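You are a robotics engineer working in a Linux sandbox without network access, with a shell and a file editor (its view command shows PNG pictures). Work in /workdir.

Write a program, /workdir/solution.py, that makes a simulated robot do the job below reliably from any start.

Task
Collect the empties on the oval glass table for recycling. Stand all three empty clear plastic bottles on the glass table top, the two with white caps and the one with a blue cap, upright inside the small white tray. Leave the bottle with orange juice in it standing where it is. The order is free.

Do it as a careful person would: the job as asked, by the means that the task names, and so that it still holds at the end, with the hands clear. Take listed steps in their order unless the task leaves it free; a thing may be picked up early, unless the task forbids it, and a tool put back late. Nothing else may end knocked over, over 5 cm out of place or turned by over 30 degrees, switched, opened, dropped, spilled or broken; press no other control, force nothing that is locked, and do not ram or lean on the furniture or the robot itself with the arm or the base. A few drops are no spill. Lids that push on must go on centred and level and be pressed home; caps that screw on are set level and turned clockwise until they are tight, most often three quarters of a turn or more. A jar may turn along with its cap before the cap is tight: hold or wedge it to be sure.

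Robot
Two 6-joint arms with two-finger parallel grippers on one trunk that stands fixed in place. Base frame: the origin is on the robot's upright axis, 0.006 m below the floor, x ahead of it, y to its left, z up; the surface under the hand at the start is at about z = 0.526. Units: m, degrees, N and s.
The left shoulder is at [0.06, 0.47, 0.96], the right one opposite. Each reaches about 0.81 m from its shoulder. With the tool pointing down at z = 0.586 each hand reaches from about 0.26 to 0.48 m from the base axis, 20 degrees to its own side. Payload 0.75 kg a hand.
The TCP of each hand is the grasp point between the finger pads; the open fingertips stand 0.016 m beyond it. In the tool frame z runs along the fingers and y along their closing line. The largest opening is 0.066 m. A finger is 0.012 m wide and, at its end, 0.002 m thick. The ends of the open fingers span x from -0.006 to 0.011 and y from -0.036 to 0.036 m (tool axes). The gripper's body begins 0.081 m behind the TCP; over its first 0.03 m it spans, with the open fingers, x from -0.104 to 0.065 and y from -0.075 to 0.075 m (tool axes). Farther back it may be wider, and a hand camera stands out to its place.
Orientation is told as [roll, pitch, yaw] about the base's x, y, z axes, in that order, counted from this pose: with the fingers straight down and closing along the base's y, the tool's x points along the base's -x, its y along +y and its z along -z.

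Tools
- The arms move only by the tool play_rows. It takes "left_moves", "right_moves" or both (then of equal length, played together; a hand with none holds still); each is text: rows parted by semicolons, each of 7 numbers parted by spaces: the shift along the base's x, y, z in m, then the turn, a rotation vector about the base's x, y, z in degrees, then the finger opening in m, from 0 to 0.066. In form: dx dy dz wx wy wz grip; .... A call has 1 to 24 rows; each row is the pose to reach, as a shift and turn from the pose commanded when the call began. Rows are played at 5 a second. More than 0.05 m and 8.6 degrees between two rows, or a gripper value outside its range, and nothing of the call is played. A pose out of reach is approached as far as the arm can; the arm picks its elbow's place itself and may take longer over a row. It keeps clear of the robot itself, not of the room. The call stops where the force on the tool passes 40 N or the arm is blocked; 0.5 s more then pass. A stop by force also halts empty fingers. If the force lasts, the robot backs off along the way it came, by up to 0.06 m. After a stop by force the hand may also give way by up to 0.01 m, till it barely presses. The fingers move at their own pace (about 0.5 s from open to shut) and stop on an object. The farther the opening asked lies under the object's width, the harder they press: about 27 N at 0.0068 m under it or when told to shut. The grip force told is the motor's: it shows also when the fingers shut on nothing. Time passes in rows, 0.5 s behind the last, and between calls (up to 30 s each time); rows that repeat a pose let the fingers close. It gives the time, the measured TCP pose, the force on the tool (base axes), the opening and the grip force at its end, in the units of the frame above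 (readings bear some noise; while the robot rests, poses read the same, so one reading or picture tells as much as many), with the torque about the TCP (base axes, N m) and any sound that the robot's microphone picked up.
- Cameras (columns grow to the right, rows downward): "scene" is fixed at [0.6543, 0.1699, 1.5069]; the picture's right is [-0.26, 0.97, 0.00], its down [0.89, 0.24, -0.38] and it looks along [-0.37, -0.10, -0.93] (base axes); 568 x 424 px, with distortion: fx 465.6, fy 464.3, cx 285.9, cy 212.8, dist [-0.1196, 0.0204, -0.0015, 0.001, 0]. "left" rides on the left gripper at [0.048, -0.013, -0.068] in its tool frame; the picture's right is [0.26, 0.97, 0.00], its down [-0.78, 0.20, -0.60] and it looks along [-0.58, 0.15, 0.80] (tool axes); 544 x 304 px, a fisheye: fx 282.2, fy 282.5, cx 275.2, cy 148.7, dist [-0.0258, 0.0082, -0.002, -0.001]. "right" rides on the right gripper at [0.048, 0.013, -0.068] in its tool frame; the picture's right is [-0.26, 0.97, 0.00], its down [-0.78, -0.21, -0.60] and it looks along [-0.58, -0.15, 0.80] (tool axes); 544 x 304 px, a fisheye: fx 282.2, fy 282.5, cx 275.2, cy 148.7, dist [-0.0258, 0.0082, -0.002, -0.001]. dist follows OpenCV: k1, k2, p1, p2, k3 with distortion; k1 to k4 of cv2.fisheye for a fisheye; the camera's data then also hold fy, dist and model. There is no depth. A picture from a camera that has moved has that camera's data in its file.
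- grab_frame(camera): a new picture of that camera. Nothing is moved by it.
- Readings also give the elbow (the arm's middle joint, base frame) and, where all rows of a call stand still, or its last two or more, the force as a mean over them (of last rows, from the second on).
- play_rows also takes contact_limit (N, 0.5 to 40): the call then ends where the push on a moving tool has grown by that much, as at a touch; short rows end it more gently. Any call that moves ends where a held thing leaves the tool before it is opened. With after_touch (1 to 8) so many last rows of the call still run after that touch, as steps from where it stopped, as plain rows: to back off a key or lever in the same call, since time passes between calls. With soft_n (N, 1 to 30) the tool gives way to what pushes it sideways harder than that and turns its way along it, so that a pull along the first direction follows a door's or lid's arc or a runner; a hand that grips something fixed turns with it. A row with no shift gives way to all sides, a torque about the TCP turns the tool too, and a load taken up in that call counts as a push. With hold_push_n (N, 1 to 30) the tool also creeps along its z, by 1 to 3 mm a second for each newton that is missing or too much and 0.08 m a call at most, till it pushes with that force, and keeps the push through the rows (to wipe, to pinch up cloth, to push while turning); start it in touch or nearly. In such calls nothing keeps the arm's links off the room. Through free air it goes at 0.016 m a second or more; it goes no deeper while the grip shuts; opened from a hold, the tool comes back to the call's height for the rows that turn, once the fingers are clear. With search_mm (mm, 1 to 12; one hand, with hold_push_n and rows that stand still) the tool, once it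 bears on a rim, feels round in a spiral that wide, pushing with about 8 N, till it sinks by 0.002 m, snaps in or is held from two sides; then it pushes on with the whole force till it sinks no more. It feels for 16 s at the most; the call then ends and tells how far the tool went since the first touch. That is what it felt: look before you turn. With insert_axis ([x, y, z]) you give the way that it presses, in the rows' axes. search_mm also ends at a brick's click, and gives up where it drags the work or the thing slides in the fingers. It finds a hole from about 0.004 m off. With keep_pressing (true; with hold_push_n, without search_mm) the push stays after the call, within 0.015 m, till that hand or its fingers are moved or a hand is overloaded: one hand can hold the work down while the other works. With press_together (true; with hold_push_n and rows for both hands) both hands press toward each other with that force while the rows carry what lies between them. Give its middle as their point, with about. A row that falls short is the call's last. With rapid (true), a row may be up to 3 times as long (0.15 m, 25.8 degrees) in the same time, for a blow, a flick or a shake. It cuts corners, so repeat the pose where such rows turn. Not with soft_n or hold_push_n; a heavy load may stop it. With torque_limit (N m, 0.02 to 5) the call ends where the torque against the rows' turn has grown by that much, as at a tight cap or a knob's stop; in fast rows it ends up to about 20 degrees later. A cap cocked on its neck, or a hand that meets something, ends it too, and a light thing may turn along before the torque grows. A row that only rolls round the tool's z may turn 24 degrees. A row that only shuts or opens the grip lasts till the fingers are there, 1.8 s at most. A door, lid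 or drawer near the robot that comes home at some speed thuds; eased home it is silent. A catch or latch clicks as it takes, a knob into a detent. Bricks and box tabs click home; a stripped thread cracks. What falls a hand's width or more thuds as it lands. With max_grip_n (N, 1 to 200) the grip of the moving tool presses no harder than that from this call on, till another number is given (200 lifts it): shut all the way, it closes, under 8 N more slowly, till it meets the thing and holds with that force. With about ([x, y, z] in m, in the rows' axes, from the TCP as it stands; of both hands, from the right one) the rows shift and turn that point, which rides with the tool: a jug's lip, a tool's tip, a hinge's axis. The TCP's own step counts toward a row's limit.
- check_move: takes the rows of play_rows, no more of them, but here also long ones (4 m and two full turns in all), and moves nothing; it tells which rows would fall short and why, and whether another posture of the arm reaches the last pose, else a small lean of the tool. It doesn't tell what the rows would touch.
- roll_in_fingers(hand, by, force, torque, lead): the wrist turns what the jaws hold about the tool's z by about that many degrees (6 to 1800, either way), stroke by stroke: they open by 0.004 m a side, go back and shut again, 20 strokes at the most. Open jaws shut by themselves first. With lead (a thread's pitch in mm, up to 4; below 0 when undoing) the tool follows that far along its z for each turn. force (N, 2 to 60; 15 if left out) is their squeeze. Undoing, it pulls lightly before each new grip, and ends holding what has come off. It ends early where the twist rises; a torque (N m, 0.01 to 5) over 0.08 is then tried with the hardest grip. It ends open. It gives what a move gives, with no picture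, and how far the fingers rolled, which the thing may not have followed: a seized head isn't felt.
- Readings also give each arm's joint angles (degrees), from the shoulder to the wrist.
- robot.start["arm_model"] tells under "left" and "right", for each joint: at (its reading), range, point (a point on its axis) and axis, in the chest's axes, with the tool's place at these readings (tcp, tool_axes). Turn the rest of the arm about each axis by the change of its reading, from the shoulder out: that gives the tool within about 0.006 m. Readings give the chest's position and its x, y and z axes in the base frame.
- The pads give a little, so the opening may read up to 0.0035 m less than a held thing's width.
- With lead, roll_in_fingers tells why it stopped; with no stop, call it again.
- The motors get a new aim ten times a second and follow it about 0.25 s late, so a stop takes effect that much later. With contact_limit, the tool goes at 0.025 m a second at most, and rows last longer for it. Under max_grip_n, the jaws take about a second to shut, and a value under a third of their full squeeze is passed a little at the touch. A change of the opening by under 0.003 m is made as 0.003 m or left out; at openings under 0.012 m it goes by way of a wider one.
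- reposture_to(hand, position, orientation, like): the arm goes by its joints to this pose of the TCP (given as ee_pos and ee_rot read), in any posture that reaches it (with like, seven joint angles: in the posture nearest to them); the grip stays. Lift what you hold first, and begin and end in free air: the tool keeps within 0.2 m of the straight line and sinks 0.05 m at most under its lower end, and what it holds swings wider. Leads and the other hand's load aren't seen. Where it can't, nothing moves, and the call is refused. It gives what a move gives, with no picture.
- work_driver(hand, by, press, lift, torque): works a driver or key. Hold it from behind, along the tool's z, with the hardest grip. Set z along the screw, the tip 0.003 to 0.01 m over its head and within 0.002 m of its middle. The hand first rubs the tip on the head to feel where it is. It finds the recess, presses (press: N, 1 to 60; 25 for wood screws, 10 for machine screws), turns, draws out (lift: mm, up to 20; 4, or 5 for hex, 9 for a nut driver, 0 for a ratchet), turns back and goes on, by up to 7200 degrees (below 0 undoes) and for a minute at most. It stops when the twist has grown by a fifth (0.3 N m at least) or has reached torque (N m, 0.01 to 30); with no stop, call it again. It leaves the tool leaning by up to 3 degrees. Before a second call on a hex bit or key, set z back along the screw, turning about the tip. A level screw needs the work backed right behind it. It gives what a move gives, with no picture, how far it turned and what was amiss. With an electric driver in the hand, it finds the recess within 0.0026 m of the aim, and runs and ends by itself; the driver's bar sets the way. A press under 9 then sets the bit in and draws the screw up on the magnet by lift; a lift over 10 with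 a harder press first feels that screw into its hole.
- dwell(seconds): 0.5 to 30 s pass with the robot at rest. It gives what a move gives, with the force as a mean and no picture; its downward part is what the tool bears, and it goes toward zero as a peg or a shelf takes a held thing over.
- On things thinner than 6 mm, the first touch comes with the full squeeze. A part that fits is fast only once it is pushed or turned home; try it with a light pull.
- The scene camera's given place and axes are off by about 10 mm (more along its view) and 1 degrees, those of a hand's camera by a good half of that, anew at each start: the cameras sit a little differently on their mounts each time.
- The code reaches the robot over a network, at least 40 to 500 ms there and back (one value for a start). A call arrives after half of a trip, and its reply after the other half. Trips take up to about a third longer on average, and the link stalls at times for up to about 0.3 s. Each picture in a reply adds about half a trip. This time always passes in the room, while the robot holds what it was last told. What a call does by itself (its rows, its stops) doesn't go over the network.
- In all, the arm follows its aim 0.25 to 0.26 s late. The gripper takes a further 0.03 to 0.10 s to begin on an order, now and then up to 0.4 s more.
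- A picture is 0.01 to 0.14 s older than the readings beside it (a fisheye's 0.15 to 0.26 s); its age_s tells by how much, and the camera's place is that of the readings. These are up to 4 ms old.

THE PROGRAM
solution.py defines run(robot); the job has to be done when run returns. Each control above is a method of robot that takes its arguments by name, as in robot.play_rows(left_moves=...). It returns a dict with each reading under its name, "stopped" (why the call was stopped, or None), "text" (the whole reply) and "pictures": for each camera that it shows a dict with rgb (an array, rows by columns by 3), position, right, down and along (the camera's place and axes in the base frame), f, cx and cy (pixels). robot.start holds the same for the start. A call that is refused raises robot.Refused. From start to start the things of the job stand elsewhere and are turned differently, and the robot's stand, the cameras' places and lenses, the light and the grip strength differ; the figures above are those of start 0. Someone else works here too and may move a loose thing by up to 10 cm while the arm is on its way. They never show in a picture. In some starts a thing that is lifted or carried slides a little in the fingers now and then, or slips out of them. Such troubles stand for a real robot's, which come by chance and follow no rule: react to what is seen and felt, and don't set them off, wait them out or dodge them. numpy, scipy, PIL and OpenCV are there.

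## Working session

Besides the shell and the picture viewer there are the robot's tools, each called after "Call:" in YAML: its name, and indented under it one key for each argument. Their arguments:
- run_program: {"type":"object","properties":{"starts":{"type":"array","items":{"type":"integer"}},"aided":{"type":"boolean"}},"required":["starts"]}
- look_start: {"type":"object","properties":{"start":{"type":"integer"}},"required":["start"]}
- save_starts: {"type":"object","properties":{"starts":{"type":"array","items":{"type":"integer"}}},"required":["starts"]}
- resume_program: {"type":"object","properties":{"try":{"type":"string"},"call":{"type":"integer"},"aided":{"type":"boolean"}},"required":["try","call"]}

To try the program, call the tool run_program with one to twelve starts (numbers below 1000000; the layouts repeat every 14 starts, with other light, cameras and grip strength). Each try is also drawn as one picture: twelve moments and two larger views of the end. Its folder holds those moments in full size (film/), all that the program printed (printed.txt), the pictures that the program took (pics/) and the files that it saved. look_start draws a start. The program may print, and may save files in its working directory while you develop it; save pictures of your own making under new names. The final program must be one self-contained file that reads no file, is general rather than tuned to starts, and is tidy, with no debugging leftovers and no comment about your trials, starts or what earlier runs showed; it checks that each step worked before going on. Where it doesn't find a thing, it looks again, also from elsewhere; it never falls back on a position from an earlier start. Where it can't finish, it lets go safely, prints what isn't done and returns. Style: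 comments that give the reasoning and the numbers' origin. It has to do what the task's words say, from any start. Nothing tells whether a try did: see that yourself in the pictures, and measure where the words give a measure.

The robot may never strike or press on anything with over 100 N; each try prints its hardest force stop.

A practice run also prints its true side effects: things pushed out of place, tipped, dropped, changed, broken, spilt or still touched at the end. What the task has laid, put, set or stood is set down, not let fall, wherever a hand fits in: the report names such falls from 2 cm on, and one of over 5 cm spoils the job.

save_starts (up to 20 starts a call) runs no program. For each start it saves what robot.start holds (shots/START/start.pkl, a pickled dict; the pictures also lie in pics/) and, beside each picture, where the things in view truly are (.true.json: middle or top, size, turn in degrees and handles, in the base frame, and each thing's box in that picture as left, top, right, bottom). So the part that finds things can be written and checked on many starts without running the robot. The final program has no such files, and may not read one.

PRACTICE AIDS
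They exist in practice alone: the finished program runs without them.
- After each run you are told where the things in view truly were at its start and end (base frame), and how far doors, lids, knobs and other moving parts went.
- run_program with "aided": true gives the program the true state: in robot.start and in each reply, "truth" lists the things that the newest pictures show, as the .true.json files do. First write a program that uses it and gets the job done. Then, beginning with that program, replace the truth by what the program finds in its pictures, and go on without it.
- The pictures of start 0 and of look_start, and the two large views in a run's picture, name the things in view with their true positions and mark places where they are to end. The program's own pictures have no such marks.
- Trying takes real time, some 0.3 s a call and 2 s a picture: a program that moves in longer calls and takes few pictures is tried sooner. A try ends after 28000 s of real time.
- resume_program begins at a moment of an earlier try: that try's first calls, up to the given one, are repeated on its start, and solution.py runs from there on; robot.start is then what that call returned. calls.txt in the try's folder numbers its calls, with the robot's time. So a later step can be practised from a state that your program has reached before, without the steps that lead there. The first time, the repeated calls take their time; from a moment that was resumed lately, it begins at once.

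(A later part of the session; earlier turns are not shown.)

```bash
cd /workdir && cat dev/p3.py dev/p5.py
```

```text
class Bottle:
    """A standing bottle. Its place is held in the World, under this object."""

    def __init__(self, blue):
        self.blue = blue
        self.floor = 0.0    # height over the table of what it stands on
        self.oranges = []
        self.seen = 0       # number of the last picture that showed it

    @property
    def kind(self):
        if self.blue:
            return "blue"
        if not self.oranges:
            return "unknown"
        return "juice" if np.median(self.oranges) > 0.22 else "white"


class World:
    """Kalman filter over the places of the things and the errors of the robot.

    The tool lies up to 6 degrees from where it is read, which would put the
    foot of a carried bottle 2 cm off and set it down askew. The tray's rim is a
    level rectangle of known size and the caps are of one height, so pictures of
    them reveal such errors, here taken as offsets of the joints.
    """

    def __init__(self, start):
        self.arms = {hand: Arm(start, hand) for hand in HANDS}
        self.state, self.covariance, self.blocks = np.zeros(0), np.zeros((0, 0)), {}
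        self.bottles, self.pictures = [], 0
        self.vacant = []                # places where a close look found no bottle
        self.rim_seen = np.zeros(2)     # last picture that showed either pair of sides
        self.reset("table", [TABLE_Z], [0.008])
        # Spreads from the data sheet; a camera's are shifts and turns in its own axes.
        self.reset("scene", 0, [0.007, 0.007, 0.016] + [0.8 * DEG] * 3)
        self.reset("shake", 0, [0] * 6)
        self.mounts, self.tip_sightings = {}, {}
        for hand in HANDS:
            self.reset(hand, 0, [0.004, 0.004, 0.006] + [0.45 * DEG] * 3)
            self.reset((hand, "joints"), 0, np.array([1.2, 0.4, 0.4, 3.0, 1.8, 3.5]) * DEG)
            self.reset((hand, "base"), 0, [0.004] * 3)
            (tcp, axes), view = read_pose(start, hand), View(hand, start["pictures"][hand])
            self.mounts[hand] = (view.position - tcp) @ axes, axes.T @ view.axes

    def __getitem__(self, name):
        return self.state[self.blocks[name]]

    def reset(self, name, value, spread):
        """Add a block to the state, or forget what was known of it."""
        if name not in self.blocks:
            self.blocks[name] = slice(len(self.state), len(self.state) + len(spread))
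            self.state = np.pad(self.state, (0, len(spread)))
            self.covariance = np.pad(self.covariance, (0, len(spread)))
        block = self.blocks[name]
        self.state[block] = value
        self.covariance[block] = self.covariance[:, block] = 0
        self.covariance[block, block] = np.diag(np.square(spread))

    @property
    def table(self):
        return self["table"][0]

    def top(self, bottle):
        return at_height(self[bottle], self.table + bottle.floor + BOTTLE_HEIGHT)

    def grip(self, bottle):
        return self.top(bottle) - (BOTTLE_HEIGHT - GRIP_HEIGHT) * UP

    def put(self, bottle, place, spread):
        """Note that a bottle stands at about this place."""
        self.reset(bottle, place[:2], [spread] * 2)
        bottle.floor = TRAY_FLOOR if self.in_tray(place) else 0.0
        self.bottles = [bottle] + [b for b in self.bottles if b is not bottle]

    def put_tray(self, centre, yaw):
        """Note that the tray is at about this place; what stood in it has gone along."""
        riders = [(b, self.top(b) - self.rim()[0]) for b in self.bottles if self.in_tray(self.top(b))]
        # The last entry is how much farther out than TRAY_HALF the first pair of sides lies.
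        self.reset("tray", [*centre[:2], yaw, 0], [0.1, 0.1, 20 * DEG, 0.0025])
        for bottle, offset in riders:
            self.put(bottle, centre + offset, 0.02)

    def forget(self, bottle):
        self.bottles = [b for b in self.bottles if b is not bottle]

    def rim(self):
        """Centre and heading of the tray's rim, or None if it hasn't been seen."""
        if "tray" in self.blocks:
            return at_height(self["tray"], self.table + TRAY_HEIGHT), self["tray"][2]
        return None

    def in_tray(self, point):
        if not self.rim():
            return False
        centre, yaw = self.rim()
        return np.abs((point - centre) @ turn(UP * yaw))[:2].max() < TRAY_HALF - TRAY_WALL

    def tool_pose(self, hand, joints):
        """Where the tool truly is when the joints read so."""
        tcp, axes, _ = self.arms[hand].forward(joints + self[hand, "joints"])
        return tcp + self[hand, "base"], axes

    def joints_for(self, hand, position, axes):
        """What the joints must read for the tool to be truly there."""
        return self.arms[hand].inverse(position - self[hand, "base"], axes) - self[hand, "joints"]

    def camera_pose(self, view):
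        position, axes = view.told
        if view.camera in HANDS:
            tcp, tool = self.tool_pose(view.camera, view.joints)
            position, axes = (tool @ part for part in self.mounts[view.camera])
            position = position + tcp
        error = self[view.camera] + self["shake"]
        return position + axes @ error[:3], axes @ turn(error[3:])

    def observe(self, camera, picture, fingers_open, held, seek_tray):
        """Take in a picture. Returns its view, placed where the camera truly was.

        `held` lists the places of caps that are in a hand. Only with `seek_tray`
        is the tray looked for away from its known place.
        """
        view = View(camera, picture)
        self.pictures += 1
        # What the offsets don't explain, and the arm's creep while the picture aged.
        self.reset("shake", 0, [0.0006] * 3 + [(0.15 if camera in HANDS else 0.02) * DEG] * 3)
        if camera in HANDS:
            offset, mount = self.mounts[camera]
            tool = view.axes @ mount.T
            view.joints = self.arms[camera].inverse(view.position - tool @ offset, tool)
            if fingers_open:
                self.observe_fingers(view)
        view.position, view.axes = self.camera_pose(view)

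        expected = [top for top in map(self.top, self.bottles) if view.shows(top)]
        caps = [cap for cap in find_caps(view, self.table + BOTTLE_HEIGHT, expected)
                if all(np.linalg.norm(np.cross(unit(cap.local), view.local(place))) > 0.025 for place in held)]
        sides = rim_sides(view, *self.rim()) if self.rim() else []
        matches = self.match(view, caps, sides)
        tray = find_tray(view, self.table + TRAY_HEIGHT) if seek_tray else None
        if tray:
            explained = sum(seen.weight for seen, _ in matches if isinstance(seen, Side))
            sides = rim_sides(view, *tray)
            corner = any(abs(np.sin(a.facing - b.facing)) > 0.7 for a, b in itertools.combinations(sides, 2))
            # It takes a clear corner, and half a side more than the old place explains.
            if corner and sum(side.weight for side in sides) > max(42, explained + 17):
                self.put_tray(*tray)
                matches = self.match(view, caps, sides)
        for cap in caps:
            top = view.position + view.axes @ cap.local
            taken = any(isinstance(seen, Cap) and np.linalg.norm(seen.local - cap.local) < 0.05 for seen, _ in matches)
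            refuted = camera not in HANDS and any(apart(top, place) < 0.02 for place in self.vacant)
            if not taken and not refuted:
                matches.append((cap, Bottle(cap.blue)))
                self.put(matches[-1][1], top, 0.2)
        self.update(lambda: np.concatenate([[]] + self.misses(view, matches)))
        view.position, view.axes = self.camera_pose(view)

        for seen, thing in matches:
            if isinstance(seen, Side):
                self.rim_seen[thing % 2] = self.pictures
            else:
                thing.seen = self.pictures
                thing.oranges += [] if seen.orange is None else [seen.orange]
                # Two bottles can't overlap, so an older entry there has been moved.
                self.bottles = [thing] + [b for b in self.bottles if apart(self[b], self[thing]) > 0.05]
        return view

    def observe_fingers(self, view):
        """The open fingertips show how the camera sits on the hand."""
        view.position, view.axes = position, axes = self.mounts[view.camera]
        for side in (-1, 1):
            # Sightings share most of their error, so more than two would mislead.
            count = self.tip_sightings.get((view.camera, side), 0)
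            ray = find_fingertip(view, side) if count < 2 else None

            def miss():
                error = self[view.camera]
                local = ((FINGERTIP * [1, side, 1] - position) @ axes - error[:3]) @ turn(error[3:])
                return (unit(local) - ray)[:2] * view.focal / 2.0

            if ray is not None and self.surprise(*self.linearise(miss)) < chi2.ppf(GATE, 2):
                self.update(miss)
                self.tip_sightings[view.camera, side] = count + 1

    def misses(self, view, pairs):
        """For each (sighting, thing): how far they differ, in standard deviations."""
        position, axes = self.camera_pose(view)
        misses = []
        for seen, thing in pairs:
            if isinstance(seen, Side):
                (centre, yaw), rays = self.rim(), seen.rays @ axes.T
                distance = (centre[2] - position[2]) / rays[:, 2]
                out = (position + rays * distance[:, None] - centre) @ heading(yaw + thing * np.pi / 2)
                spread = (0.0005 + 0.5 * distance / view.focal[0]) * np.sqrt(35 / seen.weight)
                misses.append((out - TRAY_HALF - self["tray"][3] * (-1) ** thing) / spread)
            else:
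                local, distance = (self.top(thing) - position) @ axes, np.linalg.norm(seen.local)
                spread = 0.0005 + 0.5 * distance / view.focal[0]
                misses.append(np.r_[(unit(local) - unit(seen.local))[:2] * distance / spread,
                                    np.log(np.linalg.norm(local) / distance) * CAP_RADIUS / (0.6 * spread)])
        return misses

    def match(self, view, caps, sides):
        """The largest set of (sighting, known thing) that one camera pose explains."""
        # Glare can bleach a cap that is seen flat from close up, so colour doesn't count there.
        pairs = [(cap, bottle) for cap in caps for bottle in self.bottles
                 if (cap.blue == bottle.blue or np.linalg.norm(cap.local) < 0.1)
                 and apart(view.position + view.axes @ cap.local, self[bottle]) < 0.12]
        pairs += [(side, int(round((side.facing - self["tray"][2]) / (np.pi / 2))) % 4) for side in sides]
        if not pairs:
            return []
        owner = np.concatenate([[i] * len(miss) for i, miss in enumerate(self.misses(view, pairs))])
        miss, jacobian = self.linearise(lambda: np.concatenate(self.misses(view, pairs)))

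        def grow(seed):
            chosen, total, options = [], 0.0, [seed]
            while options:
                rows = [np.isin(owner, chosen + [i]) for i in options]
                new, i = min((self.surprise(miss[r], jacobian[r]), i) for r, i in zip(rows, options))
                if new - total > chi2.ppf(GATE, np.sum(owner == i)):
                    break
                chosen, total = chosen + [i], new
                options = [i for i, (seen, thing) in enumerate(pairs)
                           if all(seen is not pairs[j][0] and thing != pairs[j][1] for j in chosen)]
            return len(chosen), -total, chosen

        return [pairs[i] for i in max(map(grow, range(len(pairs))))[2]]

    def linearise(self, miss):
        state, columns, value = self.state, [], miss()
        for step in 1e-6 * np.eye(len(state)):
            self.state = state + step
            columns.append((miss() - value) / 1e-6)
        self.state = state
        return value, np.transpose(columns)

    def surprise(self, miss, jacobian):
        return miss @ np.linalg.solve(jacobian @ self.covariance @ jacobian.T + np.eye(len(miss)), miss)

    def update(self, miss):
        """Iterated Kalman update, which drives the function `miss` towards zero."""
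        before = self.state
        for _ in range(2):
            value, jacobian = self.linearise(miss)
            linked = self.covariance @ jacobian.T
            gain = linked @ np.linalg.inv(jacobian @ linked + np.eye(len(value)))
            self.state = before - gain @ (value + jacobian @ (before - self.state))
        keep = np.eye(len(before)) - gain @ jacobian
        self.covariance = keep @ self.covariance @ keep.T + gain @ gain.T


class Job:
    def __init__(self, robot):
        self.robot = robot
        self.world = World(robot.start)
        self.planner = Planner(self.world)
        self.hands = Hands(robot, self.world, self.planner)
        self.held = None        # the bottle in the hand, where it was gripped, and its move

    def empties(self):
        return [b for b in self.world.bottles if b.kind in ("white", "blue")]

    def waiting(self):
        return [b for b in self.empties() if not self.world.in_tray(self.world.top(b))]

    def look(self, camera, seek_tray=False):
        hands = self.hands
        picture = self.robot.grab_frame(camera=camera)["pictures"][camera]
        fingers_open = camera in HANDS and hands.width(camera) > OPEN - 0.001
        held = [hands.pose(hand)[0] for hand in HANDS if hands.holds(hand)]
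        return self.world.observe(camera, picture, fingers_open, held, seek_tray or camera not in HANDS)

    def look_at(self, target, distance, hands=HANDS, **preferred):
        """Take a picture with whichever hand gets there best. False if none does."""
        views = {hand: self.planner.viewpoint(hand, target, distance, **preferred) for hand in hands}
        hand = min(views, key=lambda hand: views[hand][0] + 0.01 * apart(target, self.world.arms[hand].shoulder))
        cost, pose = views[hand]
        if not np.isfinite(cost):
            return False
        self.hands.park(HANDS[1 - HANDS.index(hand)])
        self.hands.travel(hand, *pose)
        self.look(hand, seek_tray=distance > FAR_VIEW)
        return True

    def confirm(self, bottle):
        """The last picture was aimed at this bottle: if it isn't in it, it has gone."""
        if bottle.seen < self.world.pictures:
            self.world.forget(bottle)
            self.world.vacant.append(self.world.top(bottle))
        return bottle in self.world.bottles

    def survey(self):
        """Find the tray and all four bottles anew, by the hands' cameras where need be."""
        world = self.world

        def complete():
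            kinds = [b.kind for b in world.bottles]
            return world.rim_seen.min() >= since and "juice" in kinds and len(self.empties()) >= 3

        for hand in HANDS:
            self.hands.park(hand)
        self.look("scene")
        since = world.pictures
        if world.rim() and not complete():
            self.look_at(world.rim()[0], TRAY_VIEW)
        for bottle in list(world.bottles):
            if bottle.seen < since or bottle.kind == "unknown":
                self.look_at(world.top(bottle), FAR_VIEW)
                self.confirm(bottle)
        # A hand's camera takes in about 0.2 by 0.3 m between the fingers.
        spots = [np.array([x, y, world.table + BOTTLE_HEIGHT])
                 for x in (0.28, 0.45, 0.62) for y in np.linspace(-0.72, 0.72, 7)]
        known = np.mean(self.planner.tops() or spots, axis=0)
        for spot in sorted(spots, key=lambda spot: apart(spot, known)):
            if not complete():
                self.look_at(spot, 0.33)
        if not world.rim():
            raise Setback("the tray wasn't found")

    def take(self, bottle, hand):
        """Look closely at a bottle, grip its cap and lift it. Returns the move that is begun."""
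        world, planner, hands = self.world, self.planner, self.hands

        def check():
            if not self.confirm(bottle) or bottle not in self.waiting():
                raise Setback("the empty bottle isn't where it was")

        # The rim shows how this hand is tilted, and the cap where it truly is.
        self.look_at(world.rim()[0], TRAY_VIEW, [hand])
        if self.look_at(world.top(bottle), FAR_VIEW, [hand]):
            check()
        _, move = planner.next_transfer(self.waiting(), bottle, [hand])
        if move is None:
            raise Setback("the bottle is out of reach")
        axes = tool_axes(move.yaw, move.lean)
        if self.look_at(world.top(bottle), NEAR_VIEW, [hand], yaw=move.yaw, lean=min(move.lean, 0)):
            check()
        grip = world.grip(bottle)
        lifted = at_height(grip, world.table + CARRY_HEIGHT)
        way = self.way_to(move, move.slot, lifted, move.yaw, planner.tops(bottle))
        hands.check_reach(hand, [(grip, axes), (lifted, axes), way[-1], (move.slot, way[-1][1])])

        # From 4 cm up the fingertips are still 1.5 cm over the cap.
        hands.straight(hand, grip + 0.04 * UP, axes)
        hands.settle(hand, grip, axes)
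        self.look(hand)
        if np.linalg.norm(world.grip(bottle) - hands.pose(hand)[0]) > 0.0025:
            hands.settle(hand, world.grip(bottle), axes)
        grip = hands.pose(hand)[0]
        self.held = bottle, grip, move
        hands.set_fingers(hand, 0)
        # The cap is 33 mm wide, and the pads give by up to 3.5 mm.
        if not 0.028 < hands.width(hand) < 0.036:
            hands.set_fingers(hand, OPEN)
            raise Setback("the fingers didn't close on the cap")
        world.forget(bottle)
        hands.straight(hand, at_height(grip, lifted[2]), axes)
        return move

    def way_to(self, move, place, start, start_yaw, tops):
        """Poses that carry the bottle from `start` to above `place`."""
        costs, yaws = self.planner.stances(move.hand, place, tops)
        row = np.argmin(np.abs(Planner.LEANS - move.lean))
        if not np.isfinite(costs[row]):
            raise Setback("the place for the bottle is out of reach")
        ends = start, at_height(place, self.world.table + CARRY_HEIGHT)
        return self.planner.route(move.hand, move.lean, ends, (start_yaw, yaws[row]), tops)

    def carry(self, move, place):
        """Bring the held bottle above a place; returns the tool's axes there."""
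        position, axes = self.hands.pose(move.hand)
        way = self.way_to(move, place, position, np.arctan2(-axes[0, 1], axes[1, 1]), self.planner.tops())
        self.hands.follow(move.hand, way, 0.02)
        return way[-1][1]

    def deliver(self, move):
        """Carry the held bottle over the tray, make sure that is still there, and stand it in."""
        world = self.world

        def nearest_slot(place):
            slots = self.planner.slots(self.planner.tops())
            if not slots:
                raise Setback("no free place in the tray was seen")
            return min(slots, key=lambda slot: apart(slot, place))

        slot = move.slot
        for attempt in range(3):
            self.look("scene")
            slot = nearest_slot(slot)
            axes = self.carry(move, slot)
            since = world.pictures
            self.look("scene")
            self.look(move.hand)
            # The arm may hide the rim from both cameras. Then a second
            # look from where the bottle was taken has to do.
            if (world.rim_seen.min() > since or attempt) and apart(nearest_slot(slot), slot) < 0.008:
                return self.set_down(move.hand, nearest_slot(slot), axes)
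            self.carry(move, self.held[1])
        raise Setback("the tray doesn't stay where it is")

    def set_down(self, hand, place, axes):
        hands = self.hands
        hands.settle(hand, place + 0.04 * UP, axes)
        # A cap that has slid down the pads by 2 cm is about to leave them, so
        # from that height on the foot may touch.
        hands.straight(hand, place + 0.022 * UP, axes, 0.008)
        hands.touch_down(hand, place[2])
        self.let_go(hand)

    def let_go(self, hand):
        """Open the fingers and take them up off the cap without brushing it."""
        world, hands = self.world, self.hands
        if hands.holds(hand):
            # A gap of 4 mm a side lets the bottle settle but not rock.
            hands.set_fingers(hand, 0.041)
            world.put(self.held[0], hands.pose(hand)[0], 0.006)
        hands.set_fingers(hand, OPEN)
        self.look(hand)
        position, axes = hands.pose(hand)
        for top in self.planner.tops():
            if 0.008 < apart(top, position) < 0.03 and position[2] < top[2] + 0.02:
                position = at_height(top, position[2])
                hands.straight(hand, position, axes)
        hands.straight(hand, self.planner.raised(hand, position, axes, world.table + GRIP_HEIGHT + 0.07), axes)

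    def recover(self):
        """After a setback: stand a held bottle back where it was, and free the fingers."""
        for hand in HANDS:
            if self.hands.holds(hand):
                _, place, move = self.held
                position, axes = self.hands.pose(hand)
                self.hands.straight(hand, at_height(position, self.world.table + CARRY_HEIGHT), axes)
                self.set_down(hand, place, self.carry(move, place))
            elif self.hands.opening[hand] < OPEN or self.hands.pose(hand)[0][2] < self.world.table + 0.25:
                self.let_go(hand)

    def step(self):
        """Put one more bottle into the tray. False if there is none that can be."""
        self.recover()
        self.survey()
        bottle, move = self.planner.next_transfer(self.waiting())
        if bottle:
            self.deliver(self.take(bottle, move.hand))
        return bottle is not None


def run(robot):
    job = Job(robot)
    # Three bottles and the last look take four rounds; the rest are for setbacks.
    for _ in range(12):
        try:
            if not job.step():
                break
        except (Setback, robot.Refused) as setback:
            print(f"Looking again: {setback}")
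    done = len(job.empties()) - len(job.waiting()) if job.world.rim() else 0
    print("All three empties stand in the tray." if done >= 3 else
          f"Not done: only {done} of the three empties were seen standing in the tray.")
```

```bash
cd /workdir && cat dev/p4.py dev/p9.py dev/lg.py dev/ed.py dev/mk.sh dev/rep.py
```

```text
# One bottle's move: the hand, its lean, its yaw at the bottle and the TCP's place in the tray.
Transfer = namedtuple("Transfer", "cost hand lean yaw slot")


class Planner:
    """Chooses poses and ways that are in reach and clear of trunk and bottles."""

    # Outline of fingers, camera, rail and motor in tool axes, for y of either
    # sign, as wide as the robot takes them when it keeps off its own trunk.
    HULL = np.array([[x, side * y, z] for side in (-1, 1) for x, y, z in (
        (0.01, 0.049, 0.016), (-0.01, 0.049, 0.016), (0.0, 0.017, 0.016),
        (0.027, 0.061, -0.06), (-0.027, 0.061, -0.06), (0.065, 0.018, -0.06), (0.065, 0.018, -0.09),
        (0.02, 0.075, -0.081), (-0.02, 0.075, -0.081), (0.035, 0.018, -0.05),
        (-0.075, 0.025, -0.085), (-0.104, 0.025, -0.1), (-0.13, 0.025, -0.11))])
    TRUNK_X, TRUNK_Z = 0.177, 0.825     # the robot won't go behind and below this edge
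    YAWS = np.arange(-90, 91, 15) * DEG     # counted from the arm's own direction
    LEANS = np.arange(-30, 56, 5) * DEG

    def __init__(self, world):
        self.world = world
        self.caution = 0.0      # grows when the robot finds a pose out of reach after all

    def bearing(self, hand, points):
        way = points - self.world.arms[hand].shoulder
        return np.arctan2(way[..., 1], way[..., 0])

    def tops(self, without=None):
        return [self.world.top(b) for b in self.world.bottles if b is not without]

    def strain(self, hand, positions, axes, tops, carrying=False):
        """For each pose: 0 with 2 cm to spare, 3 with nothing, infinite if it won't do."""
        arm = self.world.arms[hand]
        wrist = positions - WRIST * axes[..., 2] - arm.shoulder
        reach, out = np.linalg.norm(wrist, axis=-1), apart(wrist, (0, 0))
        # Upper arm and forearm, 0.303 m each, lie `fold` above and below the line to the wrist.
        slope, fold = np.arctan2(wrist[..., 2], out), np.arccos(np.minimum(reach / 0.606, 1))
        bend = slope - fold - np.arctan2(axes[..., 2, 2], (axes[..., :2, 2] * wrist[..., :2]).sum(axis=-1) / out)
        hull = positions[..., None, :] + self.HULL @ np.swapaxes(axes, -1, -2)
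        # The robot keeps off its trunk by its readings, which may show the hand nearer than it is.
        joints = arm.rough(self.bearing(hand, positions).mean(), 0.0)
        trunk_x = self.TRUNK_X + max(self.world.tool_pose(hand, joints)[0][0] - arm.forward(joints)[0][0], -0.005)
        room = [0.600 - reach, out - 0.16,                  # the elbow neither straight nor folded
                0.15 * (slope + fold - 11.5 * DEG),         # the shoulder's limit, at 0.15 m a radian
                0.15 * np.minimum(bend - 12 * DEG, 120 * DEG - bend),   # the wrist neither straight nor at its limit
                np.maximum(hull[..., 0] - trunk_x, hull[..., 2] - self.TRUNK_Z).min(axis=-1)]
        room = [np.min(room, axis=0) - self.caution]
        for top in tops:
            above = hull[..., 2] - top[2]
            # The neck begins to widen 3 cm under the top.
            beside = apart(hull, top) - np.where(above > -0.03, CAP_RADIUS, BOTTLE_RADIUS)
            room.append(np.maximum(above, beside).min(axis=-1) - 0.003)
            if carrying:
                # The foot is a long lever from the fingers, so its gaps count half.
                gap = np.maximum(positions[..., 2] - GRIP_HEIGHT - top[2], apart(positions, top) - 2 * BOTTLE_RADIUS)
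                room.append(gap / 2)
        # The limits have 5 mm in hand, so that a move once begun can be ended.
        return np.interp(np.min(room, axis=0), (-0.005, 0, 0.006, 0.012, 0.02), (20, 3, 0.5, 0.15, 0), left=np.inf)

    def viewpoint(self, hand, target, distance, yaw=None, lean=-10 * DEG):
        """Cost and pose for a picture of `target`, turned like (yaw, lean) if it can be."""
        ahead = self.bearing(hand, target)
        yaws, leans = np.meshgrid(ahead + self.YAWS, self.LEANS)
        axes = tool_axes(yaws, leans)
        # A little above the picture's middle, where the fingers hide nothing.
        offset, mount = self.world.mounts[hand]
        positions = target - axes @ (offset + distance * mount @ unit(np.array([0, -0.18, 1])))
        costs = (np.abs(leans - lean) + 0.5 * np.abs(yaws - (ahead if yaw is None else yaw))
                 + self.strain(hand, positions, axes, self.tops()))
        best = np.unravel_index(costs.argmin(), costs.shape)
        return costs[best], (positions[best], axes[best])

    def stances(self, hand, grip, tops):
        """For each lean, the cost and best yaw for holding a bottle at `grip` and above it.

        Leaning the fingers outwards gains reach. The bottle keeps its angle to
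        the fingers, so it has to be set down with the lean that it was taken with.
        """
        yaws = self.bearing(hand, grip) + self.YAWS
        axes = tool_axes(yaws, self.LEANS[:, None])
        costs = self.LEANS[:, None] ** 2 + 0.1 * np.abs(self.LEANS[:, None]) + 0.05 * np.abs(self.YAWS)
        for position in (grip, at_height(grip, self.world.table + CARRY_HEIGHT)):
            costs = costs + 0.5 * self.strain(hand, np.broadcast_to(position, axes.shape[:-1]), axes, tops, True)
        return costs.min(axis=1), yaws[costs.argmin(axis=1)]

    def slots(self, tops):
        """The TCP's place for a bottle in each quarter of the tray that has room."""
        centre, yaw = self.world.rim()
        centre = at_height(centre, self.world.table + TRAY_FLOOR + GRIP_HEIGHT)
        limit = TRAY_HALF - TRAY_WALL - BOTTLE_RADIUS + self.world["tray"][3] * np.array([1, -1])
        # 20 mm from the walls leaves some 30 mm between neighbours; other gaps
        # are for when a neighbour stands off its place.
        gaps = sorted(itertools.product(np.arange(0.008, 0.05, 0.004), repeat=2),
                      key=lambda gap: apart(gap, (0.02, 0.02)))
        slots = []
        for quarter in itertools.product((-1, 1), repeat=2):
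            places = centre + (quarter * (limit - gaps)) @ turn(UP * yaw)[:, :2].T
            slots += [p for p in places if all(apart(p, top) > 2 * BOTTLE_RADIUS + 0.018 for top in tops)][:1]
        return slots

    def transfer(self, hands, grip, slot, tops):
        """The easiest way to take a bottle from `grip` to `slot`."""
        options = []
        detours = 0.03 * sum(apart(along_line(grip, slot), top).min() < 2 * BOTTLE_RADIUS + 0.02 for top in tops)
        for hand in hands:
            (take, yaws), (leave, _) = self.stances(hand, grip, tops), self.stances(hand, slot, tops)
            best = np.argmin(take + leave)
            options.append(Transfer(take[best] + leave[best] + detours, hand, self.LEANS[best], yaws[best], slot))
        return min(options, key=lambda option: option.cost)

    def next_transfer(self, waiting, first=None, hands=HANDS):
        """The bottle to move now and how, so that the others' moves stay easy too.

        `first` and `hands` narrow the choice for this move only.
        """
        world = self.world
        fixed = [world.top(b) for b in world.bottles if b not in waiting]

        def search(bottles, slots, standing, choice, hands):
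            # A bottle that has to be left costs far more than any move.
            best = (100.0 * len(bottles), None, None)
            for bottle, i in itertools.product(choice, range(len(slots))):
                rest = [b for b in bottles if b is not bottle]
                move = self.transfer(hands, world.grip(bottle), slots[i], standing + [world.top(b) for b in rest])
                if move.cost < best[0]:
                    placed = standing + [slots[i] + (BOTTLE_HEIGHT - GRIP_HEIGHT) * UP]
                    total = move.cost + search(rest, slots[:i] + slots[i + 1:], placed, rest, HANDS)[0]
                    best = min(best, (total, bottle, move), key=lambda option: option[0])
            return best

        return search(waiting, self.slots(fixed), fixed, [first] if first else waiting, hands)[1:]

    def raised(self, hand, position, axes, z):
        """The place at least z high above a pose, drawn in as far as the reach demands."""
        position = at_height(position, max(position[2], z))
        arm = position - WRIST * axes[:, 2] - self.world.arms[hand].shoulder
        excess = np.hypot(*arm[:2]) - np.sqrt((0.587 - self.caution) ** 2 - arm[2] ** 2)
        return position - max(excess, 0) * unit(at_height(arm, 0))

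    def route(self, hand, lean, ends, yaws, tops):
        """Poses that carry a bottle between two places, round the others or else over them."""
        ends = np.array(ends)
        twists = np.array(yaws) - self.bearing(hand, ends)

        def axes_at(points):
            gone, left = apart(points, ends[0]), apart(points, ends[1])
            return tool_axes(self.bearing(hand, points) + np.interp(gone / (gone + left + 1e-9), (0, 1), twists), lean)

        over = self.world.table + GRIP_HEIGHT + BOTTLE_HEIGHT + 0.045
        nodes = [*ends, *(self.raised(hand, end, axes_at(end), over) for end in ends)]
        nodes += [at_height(top, ends[1, 2]) + 0.125 * heading(k * np.pi / 4) for top in tops for k in range(8)]
        nodes += [ends.mean(axis=0) + [0.1, 0, 0]]   # a way round the trunk
        nodes = np.array(nodes)
        points = np.linspace(nodes[:, None], nodes, 16)
        strain = self.strain(hand, points, axes_at(points), tops, True)
        # Each corner counts as 5 cm, and a tight stretch up to 30 times its length.
        costs = (0.05 + np.linalg.norm(nodes[:, None] - nodes, axis=-1)) * (1 + 30 * strain.mean(axis=0))
        totals, onward = dijkstra(np.where(np.isfinite(costs), costs, 0), indices=1, return_predecessors=True)
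        if not np.isfinite(totals[0]):
            raise Setback("there is no clear way to the tray")
        way, node = [], 0
        while node != 1:
            way += [*along_line(nodes[node], nodes[onward[node]])]
            node = onward[node]
        return [(point, axes_at(point)) for point in way[:-1]] + [(ends[1], tool_axes(yaws[1], lean))]


class Hands:
    """Moves the tools to true poses, allowing for the soft, sticky joints."""

    # Measured on the first three joints: how far they give for each N m, and how
    # far friction leaves them behind their command when they turn up or down.
    GIVE = np.array([0.30, 0.42, 0.13, 0, 0, 0]) * DEG
    LAG_UP = np.array([0.06, 0.88, 0.25, 0, 0, 0]) * DEG
    LAG_DOWN = np.array([0.06, 1.34, 0.29, 0, 0, 0]) * DEG

    def __init__(self, robot, world, planner):
        self.robot, self.world, self.planner = robot, world, planner
        self.reply = robot.start
        self.opening = {hand: OPEN for hand in HANDS}

    def joints(self, hand):
        """The joints' readings, taken from the TCP's, which are finer."""
        return self.world.arms[hand].inverse(*read_pose(self.reply, hand))

    def pose(self, hand):
        return self.world.tool_pose(hand, self.joints(hand))

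    def width(self, hand):
        return self.reply[hand + "_width"]

    def holds(self, hand):
        return self.opening[hand] == 0 and self.width(hand) > 0.012

    def solve(self, hand, poses):
        return [self.joints(hand)] + [self.world.joints_for(hand, *pose) for pose in poses]

    def rows(self, hand, poses):
        """Text of the rows that lead from the first of the poses through the others."""
        (origin, origin_axes), opening = poses[0], self.opening[hand]
        return ";".join(" ".join(f"{value:.4f}" for value in
                                 (*(position - origin), *turn_between(origin_axes, axes) / DEG, opening))
                        for position, axes in poses[1:])

    def check_reach(self, hand, poses):
        """Ask the robot whether it can take these poses, before anything is touched."""
        readings = [self.world.arms[hand].forward(joints)[:2] for joints in self.solve(hand, poses)]
        if "fall short" in self.robot.check_move(**{hand + "_moves": self.rows(hand, readings)})["text"]:
            self.planner.caution += 0.004
            raise Setback("a pose is out of reach")

    def play(self, hand, poses, **options):
        for first in range(0, len(poses) - 1, 24):
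            self.reply = self.robot.play_rows(**{hand + "_moves": self.rows(hand, poses[first:first + 25])}, **options)
            if self.reply["stopped"]:
                raise Setback(self.reply["stopped"])

    def follow(self, hand, poses, pace):
        """Go through true poses, `pace` metres a row, turning the joints evenly between them."""
        arm, path = self.world.arms[hand], self.solve(hand, poses)
        # The force reading is the motors' torque, told as a force at the wrist,
        # so it shows how far the command is ahead of the joints now.
        _, axes, jacobian = arm.forward(path[0])
        force = np.array(self.reply[hand + "_force"])
        lag = -self.GIVE * (jacobian.T @ np.r_[force, np.cross(-WRIST * axes[:, 2], force)])
        commands = [arm.forward(path[0] + lag)[:2]]
        for before, after in zip(path, path[1:]):
            count = int(np.abs(after - before).max() / (0.1 * DEG)) + 1
            # Friction builds up over the first fifth of a degree or so.
            limit = 5 * np.abs(after - before) / count
            for joints in np.linspace(before, after, count + 1)[1:]:
                lag = lag + np.clip(np.where(after > before, self.LAG_UP, -self.LAG_DOWN) - lag, -limit, limit)
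                command = arm.forward(joints + lag)[:2]
                if (np.linalg.norm(command[0] - commands[-1][0]) > pace
                        or np.trace(command[1] @ commands[-1][1].T) < 1 + 2 * np.cos(7 * DEG)):
                    commands.append(command)
        # The last row is repeated so that the arm is at rest for a picture.
        self.play(hand, commands + [command] * 3)
        if np.linalg.norm(self.pose(hand)[0] - poses[-1][0]) > 0.04:
            raise Setback("the arm didn't get where it was sent")

    def straight(self, hand, position, axes, pace=0.012):
        here, here_axes = self.pose(hand)
        points = along_line(here, position)
        twist = turn_between(here_axes, axes) / len(points)
        self.follow(hand, [(point, turn(twist * k) @ here_axes) for k, point in enumerate(points, 1)], pace)

    def settle(self, hand, position, axes):
        """A straight move, and up to two more for what friction leaves of it."""
        for _ in range(3):
            self.straight(hand, position, axes)
            miss = np.linalg.norm(self.pose(hand)[0] - position)
            if miss < 0.0025:
                return
        if miss > 0.008:
            raise Setback("the arm didn't get where it was sent")

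    def travel(self, hand, position, axes):
        """Take an empty hand to a pose: directly if that is clear, else over everything."""
        start, goal = self.solve(hand, [(position, axes)])
        points, turns = zip(*(self.world.tool_pose(hand, joints) for joints in np.linspace(start, goal, 30)))
        strain = self.planner.strain(hand, np.array(points), np.array(turns), self.planner.tops())
        poses = []
        if not strain.max() <= min(1, max(strain[0], strain[-1]) + 0.05):
            for end, end_axes in (self.pose(hand), (position, axes)):
                poses.append((self.planner.raised(hand, end, end_axes, TRAVEL_Z), end_axes))
        self.follow(hand, poses + [(position, axes)], 0.035)

    def park(self, hand):
        """Swing an arm out to its side, clear of the other arm and of the scene camera's view."""
        yaw = 60 * DEG * (1 if hand == "left" else -1)
        position = at_height(self.world.arms[hand].shoulder + 0.3 * heading(yaw), 1.0)
        if np.linalg.norm(self.pose(hand)[0] - position) > 0.04:
            self.travel(hand, position, tool_axes(yaw, 0.0))

    def set_fingers(self, hand, opening):
        self.opening[hand] = opening
        self.play(hand, [self.pose(hand)] * 3, max_grip_n=GRIP_FORCE)

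    def touch_down(self, hand, expected):
        """Lower the held bottle till it stands, which should be with the TCP at height `expected`.

        Friction upsets the robot's own force stop, so go in steps of 2.5 mm:
        in free air the tool follows each, and on the floor it stalls while the
        upward force grows by 2 to 9 N a step.
        """
        sliding, stalls = [self.reply[hand + "_force"][2]], 0
        while self.pose(hand)[0][2] > expected - 0.02:
            position, axes = self.pose(hand)
            self.play(hand, [(position, axes), (position - 0.0025 * UP, axes)])
            height, force = self.pose(hand)[0][2], self.reply[hand + "_force"][2]
            stalls = stalls + 1 if position[2] - height < 0.001 else 0
            # Friction alone can feign 5 N, so an early touch has to be firmer than that.
            needed = 12 if not stalls else 8 if height > expected + 0.005 else 3
            if force - np.median(sliding) > needed or stalls == 7:
                return
            sliding += [] if stalls else [force]
        raise Setback("the bottle found nothing to stand on")


import pickle as _pickle, sys as _sys, traceback as _tb
_run, _Job = run, Job
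class _Spy:
    def __init__(s, robot):
        s._r = robot; s.start = robot.start; s.Refused = robot.Refused; s.log = [('start', 'start', {}, robot.start, None)]; s.job = None
    def __getattr__(s, name):
        def call(**kw):
            f, names = _sys._getframe(1), []
            while f and f.f_code.co_name not in ('step', 'run'):
                names.append(f.f_code.co_name); f = f.f_back
            rep = getattr(s._r, name)(**kw); w = s.job.world
            st = {k: w[k].copy() for k in w.blocks if not isinstance(k, Bottle)}; st['bottles'] = [(b.kind, w[b].copy(), b.seen) for b in w.bottles]
            s.log.append(('/'.join(n for n in names[::-1] if n not in ('play', 'follow')), name, kw, rep, st)); return rep
        return call
class Job(_Job):
    def __init__(s, robot):
        robot.job = s; _Job.__init__(s, robot)
def run(robot):
    spy = _Spy(robot)
    try: _run(spy)
    except Exception: print(_tb.format_exc()[-900:])
    finally: _pickle.dump(spy.log, open('log.pkl', 'wb'))
"""lib: load(run,start) -> log [(stack,method,kwargs,reply,state)];  CLI: lg.py RUN START [from to] prints calls; lg.py RUN START pics i j k -> my/a.png"""
import pickle,sys,glob,time,json; sys.path.insert(0,'/workdir/dev')
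exec(''.join(open(f).read() for f in sorted(glob.glob('/workdir/dev/p[1-8].py'))))
from sheet import *
cv2.setNumThreads(1); np.set_printoptions(precision=3,suppress=True,linewidth=170)
def load(run,s): return pickle.load(open(glob.glob(f'/workdir/runs/{int(run):03d}_start{s}/log.pkl')[0],'rb'))
def pic(l): return l[3]['pictures'][l[2]['camera']]
def replay(L,upto):
    """World as it was before call `upto`; also returns a function that observes call i"""
    W=World(L[0][3])
    def obs(i):
        last=[l[3] for l in L[:i] if 'left_ee_pos' in l[3]][-1]; h=L[i][2]['camera']
        return W.observe(h,pic(L[i]),h in HANDS and last[h+'_width']>.065,[W.tool_pose(k,W.arms[k].inverse(*read_pose(last,k)))[0] for k in HANDS if .012<last[k+'_width']<.04],h=='scene' or pic(L[i])['position'][2]>.97)
    for i in range(upto):
        if L[i][1]=='grab_frame': obs(i)
    return W,obs
def show(L,i):
    t,m,kw,r,st=L[i]
    if m=='grab_frame':
        n=L[min(i+1,len(L)-1)][4]; k=sum(l[1]=='grab_frame' for l in L[:i+1])
        print(i,t,kw['camera'],[(b[0][0],*np.round(b[1],3).tolist()) for b in n['bottles'] if b[2]==k],n.get('tray',np.zeros(3))[:3])
    elif m=='play_rows':
        h=[k for k in kw if 'moves' in k][0][:-6]; print(i,t,h[0],np.array(r[h+'_ee_pos']),r[h+'_ee_rot'],r[h+'_force'],r[h+'_width'],r['stopped'] or '','SHORT' if 'short by' in r['text'] else '')
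    else: print(i,t,m,r['text'][:60] if m!='start' else '')
if __name__=='__main__':
    L=load(*sys.argv[1:3]); a=sys.argv[3:]
    if a[:1]==['pics']: sheet([pic(L[int(i)])['rgb'] for i in a[1:]],'/workdir/my/a.png',3,a[1:],0.7)
    else:
        for i in range(*(map(int,a) if a else [len(L)])): show(L,i)
def ed(name,*pairs):
    p=f'/workdir/dev/{name}.py'; s=open(p).read()
    for a,b in zip(pairs[::2],pairs[1::2]):
        if isinstance(a,tuple):
            i=s.index(a[0]); j=s.index(a[1],i) if a[1] else len(s); s=s[:i]+b+s[j:]
        else:
            assert s.count(a)==1,(s.count(a),a); s=s.replace(a,b)
    open(p,'w').write(s)
#!/bin/sh
# mk.sh [final]
cd /workdir; if [ "$1" = final ]; then cat dev/p[1-8].py > solution.py; else cat dev/p[1-9].py > solution.py; fi; python3 -m py_compile solution.py
"""rep.py RUN : per-start summary of an aided (or unaided) run from log.pkl"""
import sys; sys.path.insert(0,'/workdir/dev')
from lg import *
np.set_printoptions(precision=0)
for d in sorted(glob.glob(f'/workdir/runs/{int(sys.argv[1]):03d}_start*'),key=lambda d:int(d.split('start')[1])):
    L=pickle.load(open(d+'/log.pkl','rb')); out=d.split('start')[1]+':'; W=World(L[0][3]); prev={}
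    for i,(t,m,kw,r,st) in enumerate(L):
        if m!='play_rows': continue
        h=[k for k in kw if 'moves' in k][0][:-6]; T=r.get('truth') or []
        if r['stopped']: out+=f' [STOP {i} {t}]'
        if 'short by' in r['text']: out+=f' [SHORT {i}]'
        nxt=L[i+1][0] if i+1<len(L) else ''
        if t=='take/set_fingers' or (t.endswith('touch_down') and nxt!=t):
            for k in W.blocks: W.state[W.blocks[k]]=st[k]
            p,R=W.tool_pose(h,W.arms[h].inverse(*read_pose(r,h))); B=[x for x in T if x['name']=='empty water bottle' and apart(x['centre'],p)<0.05]
            out+=(' | %s%d w%.1f'%(h[0],round(np.degrees(np.arccos(-R[2,2]))),r[h+'_width']*1e3) if t[0]=='t' else ' > dz%.0f F%.0f'%((p[2]-W.table-.212)*1e3,r[h+'_force'][2]))+(' t%d'%B[0]['tilt'] if B else '')
            tr=[x for x in T if x['name']=='white tray']
            if t[0]!='t' and B and tr: out+=' %s'%(abs((np.array(B[0]['centre'])-tr[0]['centre'])@turn(UP*tr[0]['yaw']*DEG))[:2]*1e3)
    print(out)
```

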